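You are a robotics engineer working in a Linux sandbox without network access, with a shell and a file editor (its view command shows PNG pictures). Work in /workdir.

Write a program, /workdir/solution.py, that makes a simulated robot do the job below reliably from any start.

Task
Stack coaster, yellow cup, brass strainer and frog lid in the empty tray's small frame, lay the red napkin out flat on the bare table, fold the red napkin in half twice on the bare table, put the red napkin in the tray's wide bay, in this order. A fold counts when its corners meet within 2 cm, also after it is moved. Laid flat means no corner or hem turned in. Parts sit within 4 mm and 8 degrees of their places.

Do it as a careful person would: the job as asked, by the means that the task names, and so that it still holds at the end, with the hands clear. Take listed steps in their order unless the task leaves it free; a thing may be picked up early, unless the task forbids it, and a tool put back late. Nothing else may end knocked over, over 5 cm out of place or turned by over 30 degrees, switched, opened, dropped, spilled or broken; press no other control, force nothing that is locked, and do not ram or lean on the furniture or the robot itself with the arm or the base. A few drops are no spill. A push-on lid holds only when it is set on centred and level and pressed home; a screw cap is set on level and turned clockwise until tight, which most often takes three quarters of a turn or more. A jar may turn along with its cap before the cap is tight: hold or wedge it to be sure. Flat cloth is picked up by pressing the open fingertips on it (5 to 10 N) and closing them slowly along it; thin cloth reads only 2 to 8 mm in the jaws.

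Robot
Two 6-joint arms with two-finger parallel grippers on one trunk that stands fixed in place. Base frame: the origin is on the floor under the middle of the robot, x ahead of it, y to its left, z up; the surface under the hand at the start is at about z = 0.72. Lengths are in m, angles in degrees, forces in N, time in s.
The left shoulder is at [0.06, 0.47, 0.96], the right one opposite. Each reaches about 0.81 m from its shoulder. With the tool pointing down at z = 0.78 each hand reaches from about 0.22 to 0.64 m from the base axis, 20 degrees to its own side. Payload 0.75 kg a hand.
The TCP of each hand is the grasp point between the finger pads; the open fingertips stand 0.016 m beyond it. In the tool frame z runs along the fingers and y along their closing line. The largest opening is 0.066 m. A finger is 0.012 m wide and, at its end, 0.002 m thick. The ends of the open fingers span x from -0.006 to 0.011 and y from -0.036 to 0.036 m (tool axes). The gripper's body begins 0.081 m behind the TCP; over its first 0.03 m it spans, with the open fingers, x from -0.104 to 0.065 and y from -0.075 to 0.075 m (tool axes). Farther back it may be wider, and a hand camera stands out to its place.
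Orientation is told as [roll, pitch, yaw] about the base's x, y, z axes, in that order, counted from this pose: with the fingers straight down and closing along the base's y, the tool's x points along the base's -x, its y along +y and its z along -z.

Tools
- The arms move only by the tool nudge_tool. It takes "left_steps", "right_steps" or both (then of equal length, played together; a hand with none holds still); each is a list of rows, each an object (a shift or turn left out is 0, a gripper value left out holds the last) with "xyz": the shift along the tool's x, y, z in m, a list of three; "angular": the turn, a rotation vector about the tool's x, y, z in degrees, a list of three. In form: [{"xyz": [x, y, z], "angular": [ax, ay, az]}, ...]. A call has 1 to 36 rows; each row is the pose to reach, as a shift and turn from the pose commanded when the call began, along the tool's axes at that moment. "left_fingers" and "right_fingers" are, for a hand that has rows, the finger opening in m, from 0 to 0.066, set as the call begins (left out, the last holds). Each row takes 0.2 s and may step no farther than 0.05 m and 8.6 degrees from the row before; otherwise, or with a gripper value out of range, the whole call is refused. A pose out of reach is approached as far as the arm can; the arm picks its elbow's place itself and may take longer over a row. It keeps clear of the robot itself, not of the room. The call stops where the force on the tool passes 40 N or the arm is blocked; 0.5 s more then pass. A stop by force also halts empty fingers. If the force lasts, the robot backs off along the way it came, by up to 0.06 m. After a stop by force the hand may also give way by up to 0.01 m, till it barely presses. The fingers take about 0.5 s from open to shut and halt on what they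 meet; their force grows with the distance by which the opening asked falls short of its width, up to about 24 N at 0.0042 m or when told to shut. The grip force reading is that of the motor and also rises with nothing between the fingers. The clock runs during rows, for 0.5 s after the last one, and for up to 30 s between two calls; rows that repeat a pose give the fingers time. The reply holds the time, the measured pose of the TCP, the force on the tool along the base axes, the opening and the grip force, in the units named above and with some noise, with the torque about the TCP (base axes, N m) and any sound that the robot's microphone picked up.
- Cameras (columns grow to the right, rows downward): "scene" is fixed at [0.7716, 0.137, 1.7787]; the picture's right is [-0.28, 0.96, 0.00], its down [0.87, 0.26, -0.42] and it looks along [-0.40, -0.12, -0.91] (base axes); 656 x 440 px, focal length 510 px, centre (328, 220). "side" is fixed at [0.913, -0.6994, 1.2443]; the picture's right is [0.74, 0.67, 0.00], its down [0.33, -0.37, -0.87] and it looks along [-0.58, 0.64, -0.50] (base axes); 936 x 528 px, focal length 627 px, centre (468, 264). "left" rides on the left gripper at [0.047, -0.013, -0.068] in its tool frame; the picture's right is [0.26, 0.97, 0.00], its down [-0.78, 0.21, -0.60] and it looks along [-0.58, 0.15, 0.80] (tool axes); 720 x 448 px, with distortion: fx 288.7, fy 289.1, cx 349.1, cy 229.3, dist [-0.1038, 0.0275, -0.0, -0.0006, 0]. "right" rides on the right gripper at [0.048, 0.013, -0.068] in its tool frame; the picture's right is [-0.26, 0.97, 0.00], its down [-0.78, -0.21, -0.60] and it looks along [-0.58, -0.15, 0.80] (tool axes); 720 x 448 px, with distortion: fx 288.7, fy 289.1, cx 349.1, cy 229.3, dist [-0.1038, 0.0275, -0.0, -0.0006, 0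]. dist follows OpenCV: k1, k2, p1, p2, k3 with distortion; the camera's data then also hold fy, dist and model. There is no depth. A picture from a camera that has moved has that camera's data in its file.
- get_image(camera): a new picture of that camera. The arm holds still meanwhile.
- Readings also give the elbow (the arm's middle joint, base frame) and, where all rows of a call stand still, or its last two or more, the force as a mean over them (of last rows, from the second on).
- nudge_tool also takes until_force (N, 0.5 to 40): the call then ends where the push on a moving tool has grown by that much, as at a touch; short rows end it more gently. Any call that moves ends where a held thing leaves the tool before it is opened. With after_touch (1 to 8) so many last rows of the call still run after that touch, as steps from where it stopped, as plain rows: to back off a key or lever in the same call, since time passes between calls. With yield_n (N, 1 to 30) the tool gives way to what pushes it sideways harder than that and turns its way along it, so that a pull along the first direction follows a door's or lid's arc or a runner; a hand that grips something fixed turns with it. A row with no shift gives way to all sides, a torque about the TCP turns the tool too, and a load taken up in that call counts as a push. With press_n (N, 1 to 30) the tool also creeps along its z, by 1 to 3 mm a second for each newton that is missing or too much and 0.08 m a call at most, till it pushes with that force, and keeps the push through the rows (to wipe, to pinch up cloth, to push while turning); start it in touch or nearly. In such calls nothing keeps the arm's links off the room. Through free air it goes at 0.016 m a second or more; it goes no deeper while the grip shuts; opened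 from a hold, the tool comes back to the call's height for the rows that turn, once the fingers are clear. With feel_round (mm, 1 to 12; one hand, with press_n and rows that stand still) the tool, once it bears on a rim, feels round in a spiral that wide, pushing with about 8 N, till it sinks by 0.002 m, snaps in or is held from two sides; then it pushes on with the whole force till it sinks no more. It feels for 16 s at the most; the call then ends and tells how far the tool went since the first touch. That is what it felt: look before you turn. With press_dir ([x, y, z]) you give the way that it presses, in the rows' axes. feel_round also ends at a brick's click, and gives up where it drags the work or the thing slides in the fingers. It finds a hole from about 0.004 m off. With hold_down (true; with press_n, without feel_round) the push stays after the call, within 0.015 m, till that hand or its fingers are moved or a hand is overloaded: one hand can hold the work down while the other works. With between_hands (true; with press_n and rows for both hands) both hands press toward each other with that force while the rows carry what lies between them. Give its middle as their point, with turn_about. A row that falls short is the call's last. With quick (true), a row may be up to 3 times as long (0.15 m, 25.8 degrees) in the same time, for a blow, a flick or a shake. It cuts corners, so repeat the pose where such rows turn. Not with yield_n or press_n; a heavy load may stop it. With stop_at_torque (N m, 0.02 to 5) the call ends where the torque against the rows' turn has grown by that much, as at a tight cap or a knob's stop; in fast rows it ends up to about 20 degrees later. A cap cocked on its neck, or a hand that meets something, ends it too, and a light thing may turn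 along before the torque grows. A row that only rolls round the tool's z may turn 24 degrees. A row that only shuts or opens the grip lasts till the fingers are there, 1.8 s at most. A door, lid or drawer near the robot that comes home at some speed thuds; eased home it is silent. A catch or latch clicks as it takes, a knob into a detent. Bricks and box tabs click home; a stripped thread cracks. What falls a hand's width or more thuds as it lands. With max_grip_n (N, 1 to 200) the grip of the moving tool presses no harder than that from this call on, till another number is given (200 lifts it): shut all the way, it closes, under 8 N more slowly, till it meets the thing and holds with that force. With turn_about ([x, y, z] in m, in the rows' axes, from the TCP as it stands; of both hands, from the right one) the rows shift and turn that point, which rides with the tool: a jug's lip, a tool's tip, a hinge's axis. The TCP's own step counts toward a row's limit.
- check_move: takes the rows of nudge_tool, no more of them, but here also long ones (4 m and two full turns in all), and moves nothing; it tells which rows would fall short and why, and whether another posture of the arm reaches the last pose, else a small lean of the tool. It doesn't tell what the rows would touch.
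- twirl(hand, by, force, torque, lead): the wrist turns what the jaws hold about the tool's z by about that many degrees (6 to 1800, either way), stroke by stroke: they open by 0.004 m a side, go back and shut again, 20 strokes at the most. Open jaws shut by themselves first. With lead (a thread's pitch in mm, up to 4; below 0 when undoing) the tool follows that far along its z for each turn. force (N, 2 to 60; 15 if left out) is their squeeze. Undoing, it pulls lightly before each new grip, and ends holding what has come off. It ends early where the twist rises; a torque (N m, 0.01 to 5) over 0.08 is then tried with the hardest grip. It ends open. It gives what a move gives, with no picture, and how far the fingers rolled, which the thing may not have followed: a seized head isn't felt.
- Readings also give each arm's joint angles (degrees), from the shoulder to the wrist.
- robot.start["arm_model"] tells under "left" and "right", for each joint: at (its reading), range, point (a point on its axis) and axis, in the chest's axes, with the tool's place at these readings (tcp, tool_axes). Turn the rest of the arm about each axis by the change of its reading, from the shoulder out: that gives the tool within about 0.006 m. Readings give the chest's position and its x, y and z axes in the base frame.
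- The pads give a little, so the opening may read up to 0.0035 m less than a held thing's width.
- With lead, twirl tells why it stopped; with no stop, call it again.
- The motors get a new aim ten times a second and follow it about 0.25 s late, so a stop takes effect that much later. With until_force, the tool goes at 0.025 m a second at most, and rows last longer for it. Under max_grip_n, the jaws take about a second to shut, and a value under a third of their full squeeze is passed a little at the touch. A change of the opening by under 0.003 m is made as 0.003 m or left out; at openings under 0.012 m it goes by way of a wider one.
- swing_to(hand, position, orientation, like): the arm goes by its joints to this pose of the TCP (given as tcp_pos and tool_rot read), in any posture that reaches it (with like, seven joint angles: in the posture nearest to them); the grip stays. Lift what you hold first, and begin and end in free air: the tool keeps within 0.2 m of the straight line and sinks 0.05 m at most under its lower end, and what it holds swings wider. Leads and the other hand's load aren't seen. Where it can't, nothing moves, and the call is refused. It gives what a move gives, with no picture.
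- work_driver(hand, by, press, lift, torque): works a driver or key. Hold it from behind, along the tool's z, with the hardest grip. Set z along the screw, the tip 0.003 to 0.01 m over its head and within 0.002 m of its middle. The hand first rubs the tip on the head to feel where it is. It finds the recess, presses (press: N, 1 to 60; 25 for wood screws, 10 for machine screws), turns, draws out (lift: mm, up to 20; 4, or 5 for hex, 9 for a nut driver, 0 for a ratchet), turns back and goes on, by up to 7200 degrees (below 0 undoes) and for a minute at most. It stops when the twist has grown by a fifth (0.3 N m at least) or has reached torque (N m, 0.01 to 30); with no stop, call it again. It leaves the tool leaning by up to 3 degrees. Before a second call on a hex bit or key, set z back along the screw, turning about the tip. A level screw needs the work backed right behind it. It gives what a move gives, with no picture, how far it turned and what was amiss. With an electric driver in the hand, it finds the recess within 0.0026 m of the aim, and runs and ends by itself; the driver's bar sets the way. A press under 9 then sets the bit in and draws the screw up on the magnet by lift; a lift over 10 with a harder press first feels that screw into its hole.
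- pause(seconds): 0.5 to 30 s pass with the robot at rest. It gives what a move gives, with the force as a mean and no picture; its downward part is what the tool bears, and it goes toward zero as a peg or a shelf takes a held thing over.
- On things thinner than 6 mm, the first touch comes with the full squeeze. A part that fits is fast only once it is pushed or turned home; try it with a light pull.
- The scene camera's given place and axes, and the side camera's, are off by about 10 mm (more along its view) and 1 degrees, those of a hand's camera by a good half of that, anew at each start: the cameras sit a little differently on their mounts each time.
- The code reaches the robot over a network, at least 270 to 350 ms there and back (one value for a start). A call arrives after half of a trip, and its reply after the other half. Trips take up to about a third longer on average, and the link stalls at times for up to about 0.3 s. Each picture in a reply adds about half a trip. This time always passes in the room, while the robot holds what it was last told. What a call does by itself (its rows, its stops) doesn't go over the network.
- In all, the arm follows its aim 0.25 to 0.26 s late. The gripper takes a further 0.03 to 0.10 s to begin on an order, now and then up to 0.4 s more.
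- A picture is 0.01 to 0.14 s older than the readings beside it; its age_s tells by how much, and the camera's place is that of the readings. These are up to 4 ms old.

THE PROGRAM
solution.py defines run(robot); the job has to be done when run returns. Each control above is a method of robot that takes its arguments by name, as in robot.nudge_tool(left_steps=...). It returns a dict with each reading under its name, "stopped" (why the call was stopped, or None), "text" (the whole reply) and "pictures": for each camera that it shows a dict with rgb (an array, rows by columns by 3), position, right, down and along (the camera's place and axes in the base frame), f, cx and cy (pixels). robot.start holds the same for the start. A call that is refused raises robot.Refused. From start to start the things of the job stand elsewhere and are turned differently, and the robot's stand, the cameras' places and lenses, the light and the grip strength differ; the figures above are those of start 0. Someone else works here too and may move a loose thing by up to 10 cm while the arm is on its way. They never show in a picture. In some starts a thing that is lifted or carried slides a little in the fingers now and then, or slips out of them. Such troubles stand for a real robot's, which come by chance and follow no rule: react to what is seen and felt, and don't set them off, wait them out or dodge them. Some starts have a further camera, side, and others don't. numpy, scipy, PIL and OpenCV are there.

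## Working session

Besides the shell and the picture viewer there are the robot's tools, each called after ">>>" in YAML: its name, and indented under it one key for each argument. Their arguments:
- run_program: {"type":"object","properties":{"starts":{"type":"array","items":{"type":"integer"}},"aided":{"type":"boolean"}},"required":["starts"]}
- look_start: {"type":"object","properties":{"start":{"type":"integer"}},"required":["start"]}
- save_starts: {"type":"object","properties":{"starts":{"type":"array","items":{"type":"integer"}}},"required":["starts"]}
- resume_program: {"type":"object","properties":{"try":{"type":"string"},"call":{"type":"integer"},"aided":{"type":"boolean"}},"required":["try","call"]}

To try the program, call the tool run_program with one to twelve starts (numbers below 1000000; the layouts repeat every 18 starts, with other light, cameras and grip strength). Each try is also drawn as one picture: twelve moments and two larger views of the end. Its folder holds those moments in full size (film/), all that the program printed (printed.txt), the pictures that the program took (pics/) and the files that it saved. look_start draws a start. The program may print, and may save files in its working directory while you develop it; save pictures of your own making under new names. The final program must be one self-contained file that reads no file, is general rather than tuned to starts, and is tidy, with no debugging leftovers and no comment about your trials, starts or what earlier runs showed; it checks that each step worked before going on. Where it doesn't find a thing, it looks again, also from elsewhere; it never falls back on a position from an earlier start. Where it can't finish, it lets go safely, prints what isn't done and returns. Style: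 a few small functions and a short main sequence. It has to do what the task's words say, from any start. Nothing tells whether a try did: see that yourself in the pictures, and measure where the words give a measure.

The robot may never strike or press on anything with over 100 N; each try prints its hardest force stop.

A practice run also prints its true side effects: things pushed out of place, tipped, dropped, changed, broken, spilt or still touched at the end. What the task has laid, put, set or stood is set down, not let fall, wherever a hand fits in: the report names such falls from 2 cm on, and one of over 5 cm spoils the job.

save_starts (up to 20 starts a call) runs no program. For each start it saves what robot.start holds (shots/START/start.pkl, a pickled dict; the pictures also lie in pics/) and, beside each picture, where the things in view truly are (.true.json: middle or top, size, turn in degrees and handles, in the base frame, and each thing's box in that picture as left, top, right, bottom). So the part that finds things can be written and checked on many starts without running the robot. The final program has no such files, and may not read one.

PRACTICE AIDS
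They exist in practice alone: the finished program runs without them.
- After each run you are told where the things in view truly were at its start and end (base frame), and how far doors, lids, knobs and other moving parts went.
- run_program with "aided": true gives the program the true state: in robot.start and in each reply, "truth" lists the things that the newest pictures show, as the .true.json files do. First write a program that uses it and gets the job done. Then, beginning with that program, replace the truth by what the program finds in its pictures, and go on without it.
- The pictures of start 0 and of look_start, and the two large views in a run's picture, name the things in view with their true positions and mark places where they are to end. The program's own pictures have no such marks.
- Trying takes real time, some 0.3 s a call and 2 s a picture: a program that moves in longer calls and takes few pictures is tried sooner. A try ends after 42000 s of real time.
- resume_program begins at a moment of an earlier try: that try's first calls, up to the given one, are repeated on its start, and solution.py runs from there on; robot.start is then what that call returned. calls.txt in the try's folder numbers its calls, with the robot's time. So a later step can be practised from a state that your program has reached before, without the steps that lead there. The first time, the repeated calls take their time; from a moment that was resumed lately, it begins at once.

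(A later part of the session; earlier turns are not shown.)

```bash
cd /workdir; cat src/a_base.py src/b1_room.py src/b2_robot.py
```

```text
"""Stacks a guest tea set in its tray, then lays out, folds and stows the napkin.

The scene camera finds things and checks each step; the hand cameras calibrate the arms
and measure close up. A hand's pose is that of the point between its fingertips.
Lengths are in metres and angles in degrees unless a comment says otherwise.
"""
import copy
from collections import namedtuple
from contextlib import suppress
from functools import partial
from itertools import cycle, product

import cv2
import numpy as np
from scipy import ndimage
from scipy.optimize import least_squares
from scipy.spatial.transform import Rotation

TABLE = 0.72                 # height of the table top
TIP = 0.016                  # fingertips beyond the TCP
OPEN = 0.066                 # largest finger opening
UP = np.array([0.0, 0.0, 1.0])


class Trouble(Exception):
    """A step that could not be done."""


# ---------------------------------------------------------------- geometry

def turn(vector):
    """Rotation matrix of a rotation vector in radians."""
    return cv2.Rodrigues(np.asarray(vector, float))[0]


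def frame(rotation=np.eye(3), position=(0, 0, 0)):
    pose = np.eye(4)
    pose[:3, :3], pose[:3, 3] = rotation, position
    return pose


def level(position, yaw=0.0):
    return frame(turn(UP * np.radians(yaw)), position)


def hand_pose(tip, yaw=0.0, lean=0.0):
    """Fingers down, closing across the heading yaw and leaning toward it."""
    return level(tip, yaw) @ frame(turn([0, -np.radians(lean), 0]) @ np.diag([-1.0, 1, -1]))


def aimed(target, yaw, lean, away):
    """A hand pose at a distance from the target, which then shows clear of the fingers in its camera."""
    return hand_pose(target, yaw, lean) @ frame(position=[0.3 * away - 0.014, 0, -away])


def shifted(pose, by):
    return frame(position=by) @ pose


def nudged(pose, change):
    """The pose after a shift and a turn (radians) about its own origin."""
    return frame(turn(change[3:]) @ pose[:3, :3], pose[:3, 3] + change[:3])


def tilted(pose, yaw, tilt):
    """The hand with its fingers swung toward a heading."""
    return nudged(pose, np.r_[0, 0, 0, -toward(yaw + 90) * np.radians(tilt)])


def apply(pose, points):
    return np.asarray(points) @ pose[:3, :3].T + pose[:3, 3]


def gap(a, b):
    """Shift and rotation vector (radians) from pose a to pose b, in base axes."""
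    return b[:3, 3] - a[:3, 3], Rotation.from_matrix(b[:3, :3] @ a[:3, :3].T).as_rotvec()


def between(a, b, share):
    shift, spin = gap(a, b)
    return frame(turn(spin * share) @ a[:3, :3], a[:3, 3] + shift * share)


def norm(v):
    return np.linalg.norm(v, axis=-1)


def dot(a, b):
    return np.sum(a * b, axis=-1)


def unit(v):
    return v / (norm(v)[..., None] + 1e-12)


def heading(v):
    return np.degrees(np.arctan2(v[1], v[0]))


def toward(yaw):
    return np.array([np.cos(np.radians(yaw)), np.sin(np.radians(yaw)), 0.0])


def wrap(angle, period=360):
    return (angle + period / 2) % period - period / 2


def at_height(point, height):
    return np.array([point[0], point[1], TABLE + height])


# ---------------------------------------------------------------- keeping clear

def hand_balls():
    """Balls that enclose a hand, fingers first: x, y, z and radius in its frame, and the side it opens to."""
    fingers = [(0, side * r / 2, -back, r, side) for back, r in ((.03, .009), (.055, .015), (.08, .021))
               for side in (-1, 1)]
    rail = [(x, y, -.11, .017, 0) for x in (-.015, .015) for y in (-.06, -.03, 0, .03, .06)]
    camera = [(x, y, -.093, .016, 0) for x in (.04, .053) for y in (-.012, .012)]
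    rest = [(-.05, 0, -.125, .025, 0), (-.085, 0, -.125, .028, 0), (-.085, 0, -.15, .025, 0),
            (0, 0, -.15, .04, 0), (0, 0, -.19, .04, 0)]
    return np.array(fingers + rail + camera + rest)


class Room:
    """What the arms must keep clear of, and how far poses fail to."""

    BALLS = hand_balls()
    RADII = np.r_[BALLS[:, 3], [.04] * 5]
    MARGIN = 0.007

    def __init__(self):
        self.boxes, self.edge = {}, None
        self.put("platform", [-.04, 0, .81], [.218, .62, .05])

    def put(self, name, middle, half, yaw=0.0):
        self.boxes[name] = (level(middle, yaw), np.array(half))

    def top_near(self, point, radius):
        """The height of the tallest thing on the table within a radius of a point."""
        return max([TABLE] + [pose[2, 3] + half[2] for pose, half in self.boxes.values() if norm(
            np.maximum(np.abs((point - pose[:3, 3]) @ pose[:3, :2]) - half[:2], 0)) <= radius])

    def bare(self, points, margin):
        """Whether all points lie on the bare table, with a margin to its edge and to the things on it."""
        return all(point[0] > self.edge + margin and self.top_near(point, margin) == TABLE for point in points)

    def arm_strain(self, arm, poses, width, stretch=0):
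        """For a stack of poses: the centres of the arm's balls, and by how much each limit is passed."""
        elbow, wrist, angles = arm.posture(poses)
        local = self.BALLS[:, :3] + np.outer(self.BALLS[:, 4], [0, width / 2, 0])
        hand = np.einsum("nij,kj->nki", poses[:, :3, :3], local) + poses[:, None, :3, 3]
        balls = np.hstack([hand, wrist[:, None] + (elbow - wrist)[:, None] * np.linspace(0, 1, 5)[:, None]])
        span = norm(wrist - arm.shoulder)[:, None]
        down, aside = angles[:, 1:2] * np.cos(np.radians(angles[:, :1])), angles[:, 1:2] * np.sin(np.radians(angles[:, :1]))
        over = [span - 0.57 - stretch, 0.2 - span, (np.abs(angles[:, 1:]) - [118, 162]) / 500, (29 - down - np.hypot(aside, 10)) / 500,
                (TABLE + self.MARGIN + self.RADII - balls[..., 2])[:, 6:]]
        for pose, half in self.boxes.values():
            beyond = np.abs((balls - pose[:3, 3]) @ pose[:3, :3]) - half
            over.append(self.RADII + self.MARGIN - norm(np.maximum(beyond, 0)) - np.minimum(beyond.max(-1), 0))
        return balls, np.hstack(over)

    def strain(self, poses, widths, moving):
        """By how much the moving arms pass each limit, for stacks of poses of one or both arms."""
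        parts = [self.arm_strain(arm, poses[arm], widths[arm]) for arm in poses]
        over = [part[1] for arm, part in zip(poses, parts) if arm in moving]
        if len(parts) == 2:
            apart = norm(parts[0][0][:, :, None] - parts[1][0][:, None]) - self.RADII - self.RADII[:, None]
            over.append((3 * self.MARGIN - apart.min(-1)) / 2)
        return np.maximum(np.hstack(over), 0)

    def ease(self, goals, widths, give, change=None):
        """Poses near the goals that pass no limit, the change that leads to them and the strain left.

        give tells, for each arm that may yield, how readily it does: the shift, then the turns
        about its heading, its closing line and the vertical.
        """
        scale = np.concatenate([np.r_[[g[0]] * 3, np.radians(g[1:])] for g in give.values()])
        last = np.zeros(len(scale)) if change is None else change
        change, probes = last, np.vstack([np.zeros(len(scale)), np.eye(len(scale)) * 0.01])

        def varied(changes):
            poses = {arm: np.repeat(goal[None], len(changes), 0) for arm, goal in goals.items()}
            for arm, part in zip(give, np.split(changes * scale, len(give), 1)):
                axes = level([0, 0, 0], heading(goals[arm][:3, 1]) - 90)[:3, :3]
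                tilt, spin = (Rotation.from_rotvec(part[:, 3:] * share @ axes.T) for share in ([1, 1, 0], [0, 0, 1]))
                poses[arm][:, :3, :3] = (spin * tilt).as_matrix() @ goals[arm][:3, :3]
                poses[arm][:, :3, 3] += part[:, :3]
            return poses

        for count in range(30):
            over = self.strain(varied(change + probes), widths, give) / 0.001
            slope = (over[1:] - over[0]) / 0.01
            step = np.linalg.solve(slope @ slope.T + np.eye(len(scale)), -slope @ over[0] - change + 0.5 * last)
            if norm(step) < 0.01:
                break
            change = change + step / max(1, norm(step) / (0.5 * 0.85 ** count))
        poses = varied(change[None])
        return {arm: poses[arm][0] for arm in give}, change, self.strain(poses, widths, give).max()


# ---------------------------------------------------------------- the robot

# How readily a hand yields, as Room.ease takes it.
FREE = (0.01, 15, 15, 15)    # empty, in the air
HELD = (0, 15, 20, 15)       # with cloth in its fingers
LEVEL = (0, 0, 15, 4)        # both fingertips at one height


class Arm:
    """Kinematics of one arm, with its lag and the errors that its readings do not show."""

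    JOINTS = [0, 1, 3, 4, 5, 6]
    # Spread of the errors: joint zeros (radians), base shift, camera shift and turn.
    SPREAD = np.array([.012, .008, .008, .04, .04, .05] + [.006] * 3 + [.004] * 3 + [.008] * 3)
    # How far friction lets each joint trail its command.
    PLAY = np.radians([.15, .65, .42, .1, .12, .1])

    def __init__(self, side, start):
        model, chest = start["arm_model"][side], np.array(start["chest position"])
        self.side = side
        self.zero = np.radians(model["at"])[self.JOINTS]
        self.limits = np.radians(model["range"])[self.JOINTS]
        self.points = np.array(model["point"])[self.JOINTS] + chest
        self.axes = unit(np.array(model["axis"])[self.JOINTS])
        tool = Rotation.from_matrix(np.array(model["tool_axes"]).T).as_matrix()
        self.tool = frame(tool, model["tcp"] + chest) @ frame(position=UP * TIP)
        self.shoulder = self.points[1]
        self.error, self.wood = np.zeros(len(self.SPREAD)), None
        self.floor = 0.0             # how high the fingertips seem to be when they touch the table
        self.note(start)
        self.play = np.zeros(6)
        self.take_stock()

    def note(self, reply):
        angles = Rotation.from_euler("xyz", reply[self.side + "_tool_rot"], degrees=True)
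        tcp = frame(angles.as_matrix() @ np.diag([-1.0, 1, -1]), reply[self.side + "_tcp_pos"])
        self.read = tcp @ frame(position=UP * TIP)
        self.joints = self.solve(self.read, np.radians(reply[self.side + "_joint angles"])[self.JOINTS])[0]
        self.width = reply[self.side + "_grip_width"]

    def take_stock(self):
        """Counts what the hand has missed so far as done, so that the next move makes up for it."""
        self.sent = self.chain(self.joints + self.play)[0]

    def chain(self, joints):
        """The hand's pose, and a point and the axis of each joint."""
        pose, points, axes = np.eye(4), [], []
        for point, axis, angle in zip(self.points, self.axes, joints - self.zero):
            points.append(apply(pose, point))
            axes.append(pose[:3, :3] @ axis)
            spin = turn(axis * angle)
            pose = pose @ frame(spin, point - spin @ point)
        return pose @ self.tool, np.array(points), np.array(axes)

    def solve(self, pose, joints):
        """Joint angles near the given ones for a pose, and how far they miss it."""
        for _ in range(25):
            now, points, axes = self.chain(joints)
            miss = np.concatenate(gap(now, pose))
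            if norm(miss) < 2e-5:
                break
            slope = np.hstack([np.cross(axes, now[:3, 3] - points), axes]).T
            step = slope.T @ np.linalg.solve(slope @ slope.T + 1e-4 * np.eye(6), miss)
            joints = np.clip(joints + step / max(1, 2 * norm(step)), *self.limits.T)
        return joints, norm(miss)

    def posture(self, poses):
        """For a stack of hand poses: elbows, wrists, and the wrist's swing, bend and roll in degrees."""
        fingers = poses[:, :3, 2]
        wrist = poses[:, :3, 3] - 0.216 * fingers
        span = norm(wrist - self.shoulder)[:, None]
        out = (wrist - self.shoulder) / span
        hinge = unit(np.cross(UP, out))
        along = (span ** 2 + 0.306 ** 2 - 0.3 ** 2) / (2 * span)
        elbow = self.shoulder + out * along + np.cross(out, hinge) * np.sqrt(np.maximum(0.306 ** 2 - along ** 2, 0))
        fore = unit(wrist - elbow)
        axis = unit(np.cross(fore, fingers))
        swing, roll, flat = (np.arctan2(dot(np.cross(a, b), about), dot(a, b)) for a, b, about in (
            (hinge, axis, fore), (axis, poses[:, :3, 1], fingers), (hinge, poses[:, :3, 1], fingers)))
        bend = np.arccos(np.clip(dot(fore, fingers), -1, 1))
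        return elbow, wrist, np.degrees([swing, bend, flat + wrap(roll - flat, 2 * np.pi)]).T

    def halfway(self, a, b):
        """A pose between two, on the way round that the wrist can roll."""
        outward = np.array([heading(pose[:3, 3] - self.shoulder) for pose in (a, b)])
        first, last = outward + wrap([heading(pose[:3, 1]) - 90 for pose in (a, b)] - outward)
        half = np.r_[0, 0, 0, UP * np.radians(last - first) / 2]
        return between(nudged(a, half), nudged(b, -half), 0.5)

    def true_pose(self, joints, error):
        return shifted(self.chain(joints + error[:6])[0], error[6:9])

    @property
    def pose(self):
        return self.true_pose(self.joints, self.error)

    @property
    def tip(self):
        return self.pose[:3, 3]

    def pressing(self, force):
        """The options that make a call press straight down."""
        return {"press_n": force, "press_dir": (-self.pose[2, :3]).tolist()}

    def outline(self):
        """Centres and radii of balls that cover the whole arm."""
        elbow, wrist, _ = self.posture(self.pose[None])
        links = np.vstack([np.linspace(wrist[0], elbow[0], 12), np.linspace(elbow[0], self.shoulder, 10)])
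        hand = Room.BALLS[:, :3] + np.outer(Room.BALLS[:, 4], [0, self.width / 2, 0])
        tips = [(0, side * self.width / 2, -back) for side in (-1, 1) for back in (.005, .017, .042)]
        return (np.vstack([apply(self.pose, np.vstack([hand, tips])), links]),
                np.r_[Room.BALLS[:, 3], [.005, .007, .012] * 2, [.03] * 12, [.045] * 10])

    def lead(self, poses):
        """Commands that take the hand truly through the poses, each with the joints' share of play."""
        joints, anchor, play, last, out = self.joints, self.joints, self.play, self.sent, []
        for pose in poses:
            joints = self.solve(shifted(pose, -self.error[6:9]), joints + self.error[:6])[0] - self.error[:6]
            moved = np.abs(joints - anchor) > 0.001
            play = np.where(moved, self.PLAY * np.sign(joints - anchor), play)
            anchor = np.where(moved, joints, anchor)
            command = self.chain(anchor + play)[0]
            shift, spin = gap(last, command)
            last = between(last, command, 1 / max(1, norm(shift) / 0.046, norm(spin) / 0.11))
            out.append((last, play))
        return out

    def row(self, command):
        """The step from the last command to this one, as nudge_tool takes it."""
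        step = frame(position=UP * TIP) @ np.linalg.inv(self.sent) @ command @ frame(position=-UP * TIP)
        return {"xyz": step[:3, 3].tolist(),
                "angular": Rotation.from_matrix(step[:3, :3]).as_rotvec(degrees=True).tolist()}


class Rig:
    """Both arms and the cameras."""

    def __init__(self, robot):
        self.robot = robot
        self.left, self.right = Arm("left", robot.start), Arm("right", robot.start)
        self.arms = (self.left, self.right)
        self.room, self.stand = Room(), Stand()

    def look(self, arm=None):
        """A new picture from a hand's camera, or else from the scene camera."""
        mount = arm or self.stand
        picture = self.robot.get_image(camera=mount.side)["pictures"][mount.side]
        return View(picture, mount, [other for other in self.arms if other is not arm])

    def strain(self, stations):
        """By how much both hands would pass their limits at these stations, all in all."""
        poses = {arm: np.array([station[arm] for station in stations]) for arm in self.arms}
        return norm(self.room.strain(poses, {arm: arm.width for arm in self.arms}, self.arms).max(0))

    def ease(self, stations, give, grip=None):
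        """The stations, changed so as to keep clear and in reach, and the worst strain that is left."""
        eased, change, worst = [], None, 0.0
        widths = {arm: arm.width if grip is None or arm not in stations[0] else grip for arm in self.arms}
        for goals in stations:
            poses, change, strain = self.room.ease(now(self.arms) | goals, widths, {arm: give for arm in goals}, change)
            eased.append(poses)
            worst = max(worst, strain)
        return eased, worst

    def steer(self, *stations, give=HELD, **options):
        """A move on which the hands turn aside as far as they must, and pass by a station that stops them."""
        way = fill([now(stations[0]), *stations], 0.04, 12)
        way, strain = self.ease(way, give, options.get("grip"))
        if strain > Room.MARGIN:
            raise Trouble("no clear way for the arms")
        for attempt in range(3):
            if self.move(*way, **options):
                return True
            reached = np.argmin([sum(norm(arm.tip - goal[:3, 3]) for arm, goal in goals.items()) for goals in way])
            way = way[reached + 2:] or way[-1:]
        return False

    def travel(self, goals, over=0.13, give=FREE, speed=0.17, **options):
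        """Takes the hands up to a height over the table, across and down to their goals."""
        def raised(pose):
            return shifted(pose, UP * max(0, TABLE + over - pose[2, 3]))

        first, last = ({arm: raised(poses[arm]) for arm in goals} for poses in (now(goals), goals))
        halfway = {arm: arm.halfway(first[arm], last[arm]) for arm in goals}
        return self.steer(first, halfway, last, goals, give=give, speed=speed, **options)

    def move(self, *stations, speed=0.14, grip=None, free=True, **options):
        """Takes the hands through stations, each a pose for every moving arm. True unless stopped.

        What a free move misses, the next one makes up for; not so where a touch may hold it back.
        """
        arms = list(stations[0])
        dense = fill([now(arms), *stations], 0.2 * speed, 5.0)
        plans = {arm: arm.lead([station[arm] for station in dense]) for arm in arms}
        for first in range(0, len(dense), 27):
            part = {arm: plan[first:first + 27] for arm, plan in plans.items()}
            if not self.send({arm: [arm.row(pose) for pose, _ in plan] for arm, plan in part.items()}, grip, options):
                return False
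            for arm, plan in part.items():
                arm.sent, arm.play = plan[-1]
        for arm in arms:
            if free:
                arm.take_stock()
        return True

    def send(self, rows, grip, options):
        call = dict(options)
        for arm in rows:
            call[arm.side + "_steps"] = rows[arm]
            if grip is not None:
                call[arm.side + "_fingers"] = float(grip)
        try:
            reply = self.robot.nudge_tool(**call)
        except self.robot.Refused as refusal:
            raise Trouble(f"a move was refused ({refusal})")
        short = bool(reply["stopped"]) or "out of reach" in reply["text"]
        for arm in self.arms:
            arm.note(reply)
            if reply["stopped"] or (arm in rows and (short or "press_n" in options)):
                arm.take_stock()
        return not short

    def lower(self, goals, hover=0.005, within=0.0012, point=(0, 0, 0)):
        """Stops over the goals to correct what a point of the hand misses, then goes down. False if held up."""
        def off(arm):
            return norm(apply(arm.pose - goals[arm], point)[:2]) > within

        if not self.move(lifted(goals, hover), speed=0.045):
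            return False
        for _ in range(4):
            if arms := list(filter(off, goals)):
                self.move({arm: shifted(goals[arm], UP * (arm.tip[2] - goals[arm][2, 3] - .0005)) for arm in arms})
        return self.move(goals, speed=0.02, free=False) and all(arm.tip[2] < goals[arm][2, 3] + .004 for arm in goals)

    def stay(self, arms, rows=1, grip=None, **options):
        self.send({arm: [{"xyz": [0, 0, 0]}] * rows for arm in arms}, grip, options)
        for arm in arms:
            arm.take_stock()

    def press(self, arm, force, rows, grip=None, **options):
        self.stay([arm], rows, grip, **arm.pressing(force), **options)


def now(arms):
    return {arm: arm.pose for arm in arms}


def lifted(poses, height):
    return {arm: shifted(pose, UP * height) for arm, pose in poses.items()}


def fill(stations, shift, spin):
    """The stations after the first, with more between them so that no step exceeds shift or spin."""
    dense = []
    for last, goals in zip(stations, stations[1:]):
        gaps = [gap(last[arm], goals[arm]) for arm in goals]
        count = max(1, int(np.ceil(max(max(norm(s) / shift, np.degrees(norm(r)) / spin) for s, r in gaps))))
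        dense += [{arm: between(last[arm], goals[arm], (k + 1) / count) for arm in goals} for k in range(count)]
    return dense
```

```bash
cd /workdir; cat b.sh build.sh dev/x44.py dev/var.py dev/log3.py dev/pt.py; cat dev/st.py | head -80
```

```text
#!/bin/sh
cd /workdir; ./build.sh dev/st.py dev/pt.py dev/log3.py dev/var.py dev/x44.py "$@"
#!/bin/sh
# usage: build.sh [dev main]; without argument: the final program
cd /workdir
if [ -n "$1" ]; then cat src/*.py dev/hooks.py "$@" > solution.py; else cat src/*.py > solution.py; fi
python3 -m py_compile solution.py && wc -l solution.py
def run(robot):
    P.update(popq() if robot.start['t']>1 else variant(robot)); log('RES P',P)
    R,rig,tag,X=begin(robot,P.get('force')); HAS.update(rig=rig,o1=X.get('o1'))
    try:
        if tag is None:
            survey(rig)
            for p in PARTS: stack(rig,p)
            park(rig); rig.look(); log('RES final',[trel(p)[:2] for p in PARTS]); sv('stacked'); tag='stacked'
        if tag in('stacked','laid'): lay_out(rig); fold_once(rig); tag='t1'
        if tag=='t1':
            if not overview(rig).fills(.283,.143,.035): raise Trouble('F1')
            fold_again(rig)
            if not overview(rig).fills(.145,.14,.04): raise Trouble('F2')
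        try: stow(rig)
        finally: look_over(rig); h_stow(0,rig)
    except Trouble as e: log('RES Trouble',e); tc()
    except Exception: log('RES Error',traceback.format_exc()[-600:])
    dump(R)
VAR=dict(b1=[0])
def variant(robot):
    r=np.random.default_rng(int(robot.start['pictures']['scene']['rgb'].sum())); return {k:v[int(r.integers(len(v)))] for k,v in VAR.items()}
def h_draw(r,rig,site): c=tc(); log('RES heap',mm(c-site),tn())
wrapfn('draw_out',h_draw)
def rectof(o):
    (_,wh,a)=cv2.minAreaRect(o.rim[:,:2].astype(np.float32)); c=o.corners(); return mm(sorted(wh)),round(wrap(a,90)),round(o.area/wh[0]/wh[1],2),mm(norm(c-np.roll(c,1,0)))
_lo=look_over
def look_over(rig): HAS['view']=_lo(rig); return HAS['view']
def h_over(r,rig,h=None):
    HAS['ol']=r; log('RES  overview',round(r.area,4),*rectof(r),tn())
wrapfn('overview',h_over)
def h_close(r,rig,corners,w):
    c=tc(False); log('RES  close',r and [(a.side[0],nearest(c,t[0]),mm(t[0]-c[nearest(c,t[0])]),round(t[1])) for a,t in r.items()])
wrapfn('close_ups',h_close)
def h_sweep(r,rig,goals,w):
    c=tc(); c=c[HAS['o1']] if w>.06 else c
    log('RES  sweep',r,[(a.side[0],a.width,show(g),mm(a.tip-g[:3,3]),[mm((p-a.tip)@a.pose[:3,:3]) for p in c if norm(p-a.tip)<.05]) for a,g in goals.items()])
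wrapfn('sweep',h_sweep)
def h_spread(r,rig,site): c=tc(); log('RES  spread',sides(c),tn())
wrapfn('spread',h_spread)
def h_trail(r,rig,site): log('RES  trails',r)
wrapfn('trails_flat',h_trail)
def sv(t,**X):
    save(HAS['rig'],t,o1=HAS.get('o1'),**X)
    if P.get('stop')==t: raise Trouble('stop')
def h_lay(r,rig):
    r=HAS['ol'].corners(); c=tc(False); o=[nearest(c,p) for p in r]; HAS['o1']=[o[k] for k in (0,3,1,2)]; c=c[o]
    log('RES laid',o,mm(norm(c-np.roll(c,1,0))),mm(norm(c-np.roll(c,2,0))[:2]),mm(c[:,2]-TABLE),tn()); shot()
TOPS=[]
def top(view,mid,h=.003,r=.16):
    x,y=np.meshgrid(np.arange(r,-r,-r/150),np.arange(r,-r,-r/150),indexing='ij'); pts=np.dstack([x+mid[0],y+mid[1],0*x+TABLE+h])
    im=sample(view.rgb,view.project(pts)).copy(); TOPS.append(im); cv2.imwrite(f'top{len(TOPS):02d}.png',im[...,::-1])
def shot(): top(HAS['view'],HAS['ol'].middle)
def mtilt(a): return round(float(np.degrees(np.arcsin(a.pose[2,1]))),1)
def DBG(n,*a):
    rig=HAS['rig']
    if n=='before':
        goals,w=a; ax=unit(goals[rig.left][:3,1]*[1,1,0]); HAS['ax']=ax=ax*np.sign(ax[0]+ax[1]); c=HAS['c0']=tc(); L,R_=rig.arms; HAS['tl']={x:[mtilt(x)] for x in rig.arms}
        HAS['own']=own=(L,L,R_,R_) if abs(ax[0])>.7 else [max(rig.arms,key=lambda x:goals[x][0,3])]*4; log('RES  before',mm([(c[i]-goals[x][:3,3])@ax for i,x in zip(HAS['o1'],own)]))
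    if n=='stage':
        for x in rig.arms: HAS['tl'][x].append(mtilt(x))
        log('RES   st',[mm((x.tip-g[:3,3])@g[:3,:2]) for x,g in a[0].items()])
    if n=='land': log('RES   land',a[0].side[0],mm((a[0].tip-a[1][:3,3])@a[1][:3,:3]),mtilt(a[0]))
    if n=='drawn': log('RES  drawn',a[0].side[0],mm(a[1]))
    if n=='grips': log('RES  grips',a[0],mm([a[1],norm(a[2][0]-a[2][1])]))
    if n=='down': HAS['end']=a[0]; log('RES  down',a[0][:2].round(3),mm([norm(rig.left.tip-rig.right.tip)]),[show(x.pose) for x in rig.arms],[x.width for x in rig.arms])
def h_f1(r,rig):
    c=tc(); o=HAS['o1']; log('RES F1',r,'T-B left',mm(c[o[1]]-c[o[0]]),'right',mm(c[o[3]]-c[o[2]])); shot()
def h_pl(r,rig,goals,*_):
    c=tc(); ax=HAS['ax']; o=HAS['o1']; log('RES  tilts',*HAS['tl'].values())
    log('RES pinch',[round(a.width*1000,1) for a in rig.arms],'hand',mm([(a.tip-g[:3,3])@ax for a,g in goals.items()]),'moved',mm((c-HAS['c0'])[o]@ax),'now',mm([(c[i]-x.tip)@ax for i,x in zip(o,HAS['own'])]))
wrapfn('pinch_line',h_pl)
_DBG=DBG
def EU(end,p): return mm(np.asarray(p)@end.axes.T)
def O4(c): o=HAS['o1']; return c[[o[0],o[1],o[3],o[2]]]   # bottom to top in the packet
def held_idx(end): return slice(2,4) if end.side>0 else slice(0,4)
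def pics(rig,*arms):
    if P.get('pics',1):
        for a in arms: SPY[0].get_image(camera=a.side)
def DBG(n,*a):
    rig=HAS['rig']; _DBG(n,*a)
    if n=='end': end=a[0]; c=HAS['c0']=O4(tc()); log('RES end',end.side,mm(end.corner[:2]),round(end.yaw),EU(end,c-end.corner))
    if n=='crease': log('RES  crease',EU(a[0],a[1]-a[0].corner)[:2])
    if n=='pinched': end,A=a; c=O4(tc()); log('RES  pinched',A.width,show(A.pose),EU(end,A.tip-end.corner),'moved',EU(end,(c-HAS['c0'])[held_idx(end)]))
    if n=='sight': end,s=a; c=O4(tc(False)); log('RES  sight',s is not None and (EU(end,s-end.corner)[:2],[EU(end,p-s) for p in c if norm(p-s)<.05]))
    if n=='slide': end,B=a; c=O4(tc()); log('RES  slide',show(B.pose),jj(B),EU(end,lowtip(B)-end.corner),EU(end,c[held_idx(end)]-end.corner)); pics(rig,B)
    if n=='far':
        far=a[0]; c=O4(tc()); o=far.corner; log('RES  far',mm(o[:2]),'c',EU(far,c-o),'tips',[EU(far,x.tip-o) for x in rig.arms],[show(x.pose) for x in rig.arms],[x.width for x in rig.arms])
    if n=='off': c=O4(tc()); o=at_height(c[:2].mean(0),0); log('RES  off',mm(o[:2]),mm(c-o),'tip',mm(a[0].tip-o))
    if n=='carry':
        c=O4(tc()); L=rig.left; log('RES  carry',a[0],L.width,show(L.pose),mm(L.tip-TRAY.place),[inhand(L,p) for p in c])
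        if P.get('pics',1): SPY[0].get_image(camera='scene')
    if n=='taken':
        end,r=a; B=rig.arms[::end.side][1]; c=O4(tc()); pics(rig,B); log('RES  taken',r,[x.width for x in rig.arms],[inhand(B,p) for p in c[2 if end.side>0 else 0:]],r and mm([*end.bite[:2],end.span,end.ear]))
    if n=='hem': c=tc(False); log('RES  hem',a[0] and [(nearest(c,t[0]),int(1000*norm(t[0]-c[nearest(c,t[0])]))) for t in a[0].values()],mm((c-lay_site(rig.room))[:,:2]))
def h_room(r,rig): log('RES room',fin(tc()),mm(tc(False).mean(0)-TRAY.place))
wrapfn('make_room',h_room)
def h_tug(r,rig,o,way):
    if r: log('RES  tug',way)
wrapfn('tug',h_tug)
def fin(c): c=O4(c); return f"3D {wide(c)} xy {wide(c*[1,1,0])} {mm(c-at_height(c.mean(0),0))}"
def h_f2(r,rig): log('RES F2',r,fin(tc())); shot()
def h_stow(r,rig):
    top(HAS['view'],apply(TRAY.pose,[0,.02,0]),.01); c=tc(); t=SPY[0].T['red napkin']; g=(TRAY.place-tfoot(TRAY))*[1,1,0]; bay=apply(TRAY.pose,[0,.044,0])
    b=(np.array(t['corners'])+g-bay)[:,:2]; log('RES STOW',fin(c),'box',mm(b.min(0)),mm(b.max(0)),tn())
def staged(name,hook,tag):
    wrapfn(name,hook); f=globals()[name]
    def g(rig,*a):
        r=f(rig,*a)
        sv(tag,args=a)
        return r
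    globals()[name]=g
staged('lay_out',h_lay,'laid'); staged('fold_once',h_f1,'t1'); staged('fold_again',h_f2,'t2')
def pointing(tip,h,slope,roll): return hand_pose(tip,h,90-slope)@frame(turn(UP*np.radians(roll)))
def shovel(low,h,slope,roll,w=OPEN):
    return pointing(np.array(low)+(toward(h)*np.sin(np.radians(slope))+UP*np.cos(np.radians(slope)))*(w/2+.002),h,slope,roll)
def lowtip(a): return min([apply(a.pose,[0,s*(a.width/2+.002),0]) for s in (1,-1)],key=lambda q:q[2])
def inhand(a,p): return mm((p-a.tip)@a.pose[:3,:3])
def jj(a): return np.degrees(a.joints[3:]).round().astype(int).tolist()
def scoop(R,rig,a,edge,h,slope,roll,Q,idx):
    """edge: point on the hem where the finger goes in"""
    F=lambda d,z,w=OPEN:{a:shovel(edge+toward(h)*d+UP*z,h,slope,roll,w)}; back=Q.get('back',.012); c0=tc(False); z=Q.get('zc',-.002)
    rel=lambda:((lowtip(a)-edge)@level([0,0,0],h)[:3,:3]*1000).round(1).tolist(); L=[]
    rig.move(F(-back,.03),speed=.06); rig.move(F(-back,.012),speed=.04); rig.move(F(-back,z),speed=.02,free=False); L.append(rel())
    for d in Q.get('ds',(.008,.024)):
        rig.move(F(d,z),speed=Q.get('speed',.03),free=False); R.get_image(camera=a.side); L.append((rel(),mm((tc(False)-c0)[idx])))
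    rig.stay([a],grip=0,max_grip_n=200); c=tc(); log('RES scoop',a.side[0],*L); log('RES   w',a.width,'tip',loc(a.tip-edge,h),'moved',mm((c-c0)[idx]),'in',[inhand(a,p) for p in c[idx]],jj(a))
# ---- states and cloth logging
def skey(r): return f"/workdir/states/{r['t']:.1f}_{r['left_joint angles'][0]:.0f}_{r['right_joint angles'][1]:.0f}.pkl"
def save(rig,tag,**extra):
    R=SPY[0]; rig.send({a:[{"xyz":[0,0,0]}] for a in rig.arms},None,{}); M=(*rig.arms,rig.stand)
    pickle.dump(dict(err=[a.error for a in M],poses=[th.pose for th in THINGS],boxes=rig.room.boxes,edge=rig.room.edge,woods=[a.wood for a in M],model=R.start['arm_model'],n=R.n,tag=tag,extra=extra,floor=[a.floor for a in rig.arms],play=[a.play for a in rig.arms],sent=[a.sent for a in rig.arms]),open(skey(R.last),'wb'))
    log('RES state',tag,R.n)
def begin(robot,force=None):
    R=Spy(robot); SPY.append(R)
    if R.start['t']<1: return R,Rig(R),None,{}
    import glob
    key=lambda f:np.array([float(x) for x in f.split('/')[-1][:-4].split('_')])
    fs=sorted(glob.glob('/workdir/states/*.pkl'),key=lambda f:np.abs(key(f)-key(skey(R.start))).sum())
    if force: fs=glob.glob(f'/workdir/states/{force}*.pkl')
    log('state file',fs[0],skey(R.start))
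    S=pickle.load(open(fs[0],'rb')); R.start=dict(R.start); R.start['arm_model']=S['model']; rig=Rig(R); R.n=S['n']
    for a,e,w in zip((*rig.arms,rig.stand),S['err'],S['woods']): a.error,a.wood=e,w
    for th,p in zip(THINGS,S['poses']): th.put(p)
    for a,p,s in zip(rig.arms,S.get('play',[]),S.get('sent',[])):
        if not force: a.play,a.sent=p,s
    for a,f in zip(rig.arms,S.get('floor',[])): a.floor=f
    rig.room.boxes,rig.room.edge=S['boxes'],S['edge']
    return R,rig,S['tag'],S['extra']
HAS={}
def tc(pic=True):
    """true corners in the model's frame"""
    R=SPY[0]
    if pic:
        if HAS.get('side',True):
            try: R.get_image(camera='side')
            except Exception: HAS['side']=False; R.n-=0
        if not HAS.get('side',True): R.get_image(camera='scene')
    if 'red napkin' not in R.T: return np.zeros((4,3))
    g=(TRAY.place-tfoot(TRAY))*[1,1,0]
    return np.array(R.T['red napkin']['own_corners'])+np.nan_to_num(g)
def tn(): t=SPY[0].T.get('red napkin',{}); return t.get('lies_open'),t.get('top_z')
def sloc(st,v): v=np.asarray(v); return mm([v@st.along,v@st.across,v[2]])
def nearest(c,p): return int(np.argmin(norm((c-p)[:,:2])))
def wide(c): return int(max(norm(a-b) for a in c for b in c)*1000)
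TOPS=[]
def top(view,mid,h=.003,r=.16):
    x,y=np.meshgrid(np.arange(r,-r,-r/150),np.arange(r,-r,-r/150),indexing='ij'); pts=np.dstack([x+mid[0],y+mid[1],0*x+TABLE+h])
    im=sample(view.rgb,view.project(pts)).copy(); TOPS.append(im); cv2.imwrite(f'top{len(TOPS):02d}.png',im[...,::-1])
```

```bash
cd /workdir; cat tmp/ev.py; for s in 97 102 99 101 107 103; do echo == $s; grep -E "^RES (heap| hem| tug| close| spread|laid| trails|state|Trouble)" runs/204_start$s/dev.txt | cut -c1-170 | head -24; done
```

```text
import sys,glob,re
from PIL import Image,ImageDraw
import numpy as np
# ev.py RUN 'starts' 'event' 'which occurrences' camera offset cols box gamma: the picture of a camera next to log events
run,starts,ev,which,cam=sys.argv[1:6]; off=int(sys.argv[6]); cols=int(sys.argv[7]); box=eval(sys.argv[8]) if len(sys.argv)>8 else None; g=float(sys.argv[9]) if len(sys.argv)>9 else .75
ims=[]
for s in starts.split():
    d=f'runs/{run}_start{s}'; L=open(d+'/dev.txt').read().split('\n'); F=sorted([f for f in glob.glob(d+'/pics/*.png') if '/000_' not in f],key=lambda f:int(f.split('/')[-1].split('_')[0]))
    pl=[i for i,l in enumerate(L) if re.match(r'#\d+ pic',l)]; F=F[-len(pl):]; C=[(i,f) for i,f in zip(pl,F) if re.search(cam,f.split('/')[-1])]
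    E=[i for i,l in enumerate(L) if re.match(r'RES +'+ev,l)]
    for w in map(int,which.split()):
        if w>=len(E) or -w>len(E): ims.append(None); continue
        k=sum(i<E[w] for i,_ in C)-1+off; ims.append((s,C[k][1]) if 0<=k<len(C) else None)
f0=[x for x in ims if x][0][1]; b=box or (0,0,*Image.open(f0).size); w=1500//cols; h=w*(b[3]-b[1])//(b[2]-b[0]); W=Image.new('RGB',(w*cols,h*((len(ims)+cols-1)//cols)))
for i,x in enumerate(ims):
    if not x: continue
    m=Image.fromarray(((np.asarray(Image.open(x[1]).convert('RGB').crop(box).resize((w,h),Image.LANCZOS))/255.)**g*255).astype('uint8')); ImageDraw.Draw(m).text((3,3),x[0]+':'+x[1].split('/')[-1][:-4],fill=(0,255,0)); W.paste(m,(i%cols*w,i//cols*h))
W.save('tmp/v.png')
== 97
RES state stacked 134
RES  hem None [[196, -175], [110, -282], [230, -386], [317, -262]]
RES heap [[118, 93, 2], [114, -61, 1], [169, -104, 1], [225, 48, 3]] (0.35, 0.76)
RES  hem None [[118, 92], [114, -62], [169, -105], [225, 47]]
RES  close [('r', 2, [-1, -2, 2], 104)]
RES  tug -65
RES  hem None [[173, 94], [142, -128], [195, -248], [276, -107]]
RES  close [('l', 0, [0, -3, -15], -85)]
RES  tug 130
RES  hem None [[158, 182], [132, -54], [190, -179], [286, -30]]
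RES  hem None [[158, 182], [132, -54], [190, -179], [286, -30]]
RES  hem None [[158, 182], [132, -54], [190, -179], [286, -30]]
RES  hem None [[158, 182], [132, -54], [190, -179], [286, -30]]
RES  hem None [[158, 182], [132, -54], [190, -179], [286, -30]]
RES  hem None [[158, 182], [132, -54], [190, -179], [286, -30]]
RES  hem None [[158, 182], [132, -54], [190, -179], [286, -30]]
RES  hem None [[158, 182], [132, -54], [190, -179], [286, -30]]
RES  hem None [[158, 182], [132, -54], [190, -179], [286, -30]]
RES  hem None [[158, 182], [132, -54], [190, -179], [286, -30]]
RES  hem None [[158, 182], [132, -54], [190, -179], [286, -30]]
RES Trouble the napkin does not lie flat
== 102
RES state stacked 133
RES  hem None [[128, -248], [176, -378], [326, -329], [266, -191]]
RES heap [[81, 79, 3], [-3, -33, 1], [205, -90, 1], [196, 94, 3]] (0.5, 0.759)
RES  hem None [[81, 79], [-3, -33], [205, -90], [196, 94]]
RES  hem None [[81, 79], [-3, -33], [205, -90], [196, 94]]
RES  hem None [[81, 79], [-3, -33], [205, -90], [196, 94]]
RES  hem None [[81, 79], [-3, -33], [205, -90], [196, 94]]
RES  hem None [[81, 79], [-3, -33], [205, -90], [196, 94]]
RES  hem None [[81, 79], [-3, -33], [205, -90], [196, 94]]
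RES  hem None [[81, 79], [-3, -33], [205, -90], [196, 94]]
RES  close None
RES  tug 130
RES  hem None [[81, 79], [-3, -33], [205, -90], [196, 94]]
RES  hem None [[81, 79], [-3, -33], [205, -90], [196, 94]]
RES  hem None [[81, 79], [-3, -33], [205, -90], [196, 94]]
RES  hem None [[81, 79], [-3, -33], [205, -90], [196, 94]]
RES  hem None [[81, 79], [-3, -33], [205, -90], [196, 94]]
RES  hem None [[81, 79], [-3, -33], [205, -90], [196, 94]]
RES Trouble the napkin does not lie flat
== 99
RES state stacked 280
RES  hem None [[105, -194], [80, -329], [235, -364], [253, -215]]
RES heap [[114, 170, 1], [47, 5, 3], [105, -78, 1], [187, 107, 1]] (0.36, 0.759)
RES  hem None [[114, 169], [47, 4], [105, -79], [187, 106]]
RES  close [('r', 2, [-3, 0, 2], 83)]
RES  tug -65
RES  hem [(0, 6), (1, 47)] [[145, 116], [31, -113], [65, -225], [193, -32]]
RES  close [('l', 0, [-2, -2, 2], -101), ('r', 1, [-38, 30, 0], -28)]
RES  spread (array([260.,  20., 228., 265.]), array([256., 211.])) (0.6, 0.751)
RES  trails False
RES  spread (array([248.,  25., 225., 264.]), array([259., 241.])) (0.61, 0.746)
RES  hem False [[-17, 138], [38, -111], [61, -116], [232, 29]]
RES  close [('l', 0, [1, 0, -6], -36)]
RES  tug 130
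RES  hem None [[-37, 193], [66, -57], [70, -142], [203, 89]]
RES  close [('r', 1, [-88, -41, 2], 36)]
RES  tug -130
RES  hem None [[-38, 61], [52, -150], [76, -232], [145, 31]]
RES  close [('l', 3, [-4, 0, 2], -132)]
RES  tug 50
RES  hem None [[-39, 62], [52, -150], [76, -232], [146, 31]]
RES  close [('l', 3, [-4, 0, 2], -129)]
RES  tug 50
RES  hem None [[-31, 53], [51, -149], [84, -230], [131, 38]]
== 101
RES state stacked 131
RES  hem None [[140, -181], [89, -309], [233, -373], [281, -230]]
RES heap [[161, 81, 15], [47, -6, 1], [168, -94, 1], [227, 78, 4]] (0.39, 0.772)
RES  hem None [[161, 80], [47, -7], [168, -95], [227, 77]]
RES  close [('r', 2, [-3, -2, 2], 104)]
RES  tug -65
RES  hem None [[152, 10], [101, -160], [200, -244], [288, -5]]
RES  close [('l', 0, [0, 2, 2], 18)]
RES  tug 130
RES  hem None [[143, 191], [55, 45], [141, -70], [244, 128]]
RES  close [('l', 3, [-2, -1, 1], -162)]
RES  tug 50
RES  hem [(1, 51), (2, 6)] [[143, 208], [101, 48], [231, -58], [381, 171]]
RES  close [('l', 1, [-41, 39, 2], -1), ('r', 2, [-2, 0, -3], 102)]
RES  spread (array([218., 163., 235., 253.]), array([324., 281.])) (0.68, 0.767)
RES  trails False
RES  spread (array([227., 164., 242., 257.]), array([336., 284.])) (0.71, 0.765)
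RES  hem False [[195, 140], [31, -23], [-34, -134], [226, -112]]
RES  close [('l', 0, [0, -6, -22], -103)]
RES  tug 50
RES  hem None [[243, 187], [48, 16], [6, -103], [265, -69]]
RES  close [('r', 2, [0, 2, -7], 52)]
RES  tug -130
RES  hem None [[181, 131], [11, -55], [-23, -183], [221, -125]]
== 107
RES state stacked 173
RES  hem None [[-18, -226], [-51, -360], [101, -403], [128, -255]]
RES heap [[103, 156, 3], [2, -13, 2], [144, -120, 1], [181, 66, 1]] (0.45, 0.751)
RES  hem None [[103, 156], [2, -13], [144, -120], [181, 66]]
RES  close [('r', 2, [-3, 0, 2], 93)]
RES  tug -65
RES  hem [(1, 2), (2, 9)] [[152, 90], [-24, -71], [184, -251], [200, -47]]
RES  close [('l', 1, [-3, 2, 1], 0), ('r', 2, [-5, 1, -4], 110)]
RES  spread (array([260., 266., 215., 244.]), array([379., 312.])) (0.82, 0.75)
RES  trails False
RES  spread (array([261., 267., 245., 257.]), array([385., 342.])) (0.88, 0.745)
RES  hem False [[252, 145], [-22, 131], [-15, -137], [233, -111]]
RES  close [('l', 1, [-2, -2, -3], -41)]
RES  tug 130
RES  hem None [[190, 206], [-77, 189], [-81, -71], [172, -50]]
RES  close [('l', 0, [-4, -3, 0], -133)]
RES  tug 50
RES  hem None [[239, 222], [-21, 226], [-42, -30], [208, -11]]
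RES  close [('r', 2, [-1, 2, 2], 43)]
RES  tug -130
RES  hem None [[181, 199], [-83, 162], [-56, -103], [187, -45]]
RES  close [('r', 3, [6, 2, -14], 163)]
RES  tug -65
RES  hem [(1, 6), (2, 2)] [[294, 118], [22, 116], [27, -159], [272, -107]]
== 103
RES state stacked 157
RES  hem None [[127, -205], [129, -343], [287, -347], [276, -197]]
RES heap [[114, 94, 2], [16, 20, 1], [197, -79, 1], [235, 102, 4]] (0.4, 0.766)
RES  hem None [[114, 92], [16, 18], [197, -81], [235, 100]]
RES  close [('r', 2, [-3, -1, 2], 117)]
RES  tug -65
RES  hem None [[136, 1], [32, -86], [266, -215], [259, 14]]
RES  close [('l', 3, [-2, -1, 1], -166)]
RES  tug 50
RES  hem None [[190, 84], [115, -15], [374, -108], [367, 112]]
RES  close [('r', 1, [0, -1, 2], 19)]
RES  tug -130
RES  hem None [[77, 42], [-16, -41], [226, -164], [310, 96]]
RES  close [('r', 2, [-2, -1, 2], 117)]
RES  tug -65
RES  hem [(0, 3), (1, 2)] [[127, 71], [35, -185], [273, -275], [355, -37]]
RES  close [('l', 0, [0, -2, -1], -63), ('r', 1, [0, 1, 2], 28)]
RES  spread (array([261., 266., 273., 259.]), array([378., 371.])) (0.91, 0.748)
RES  trails True
RES laid [0, 1, 2, 3] [264, 263, 272, 273] [385, 372] [15, 2, 2, 1] (0.93, 0.735)
RES state laid 262
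RES state t1 295
RES state t2 347
RES Trouble the napkin has come unfolded
```

```bash
cd /workdir; for s in 90 91 106; do grep "state" runs/204_start$s/dev.txt | tr '\n' ' '; echo; for n in $(grep "RES state" runs/204_start$s/dev.txt | awk '{print $4}'); do grep -E "^ *$n[ :.]" runs/204_start$s/calls.txt | cut -c1-60; done; tail -1 runs/204_start$s/calls.txt | cut -c1-60; done
```

```text
RES state stacked 170 RES state laid 223 RES state t1 255 RES state t2 307 
170 299.8 s nudge_tool
223 416.8 s nudge_tool
255 482.0 s nudge_tool
307 566.5 s nudge_tool
365 660.2 s get_image
RES state stacked 248 RES state laid 299 RES state t1 339 RES state t2 424 
248 433.0 s nudge_tool
299 543.9 s nudge_tool
339 619.2 s nudge_tool
424 760.2 s nudge_tool
549 967.7 s get_image
RES state stacked 150 RES state laid 200 RES state t1 236 RES state t2 288 
150 284.9 s nudge_tool
200 399.1 s nudge_tool
236 473.3 s nudge_tool
288 556.2 s nudge_tool
423 791.9 s get_image
```

```bash
cd /workdir; python3 tmp/ev.py 204 '90 106 97 99 101 107' hem '0 1 2 3' scene 0 4 '(110,40,490,330)' .75
```

```text
(no output)
```

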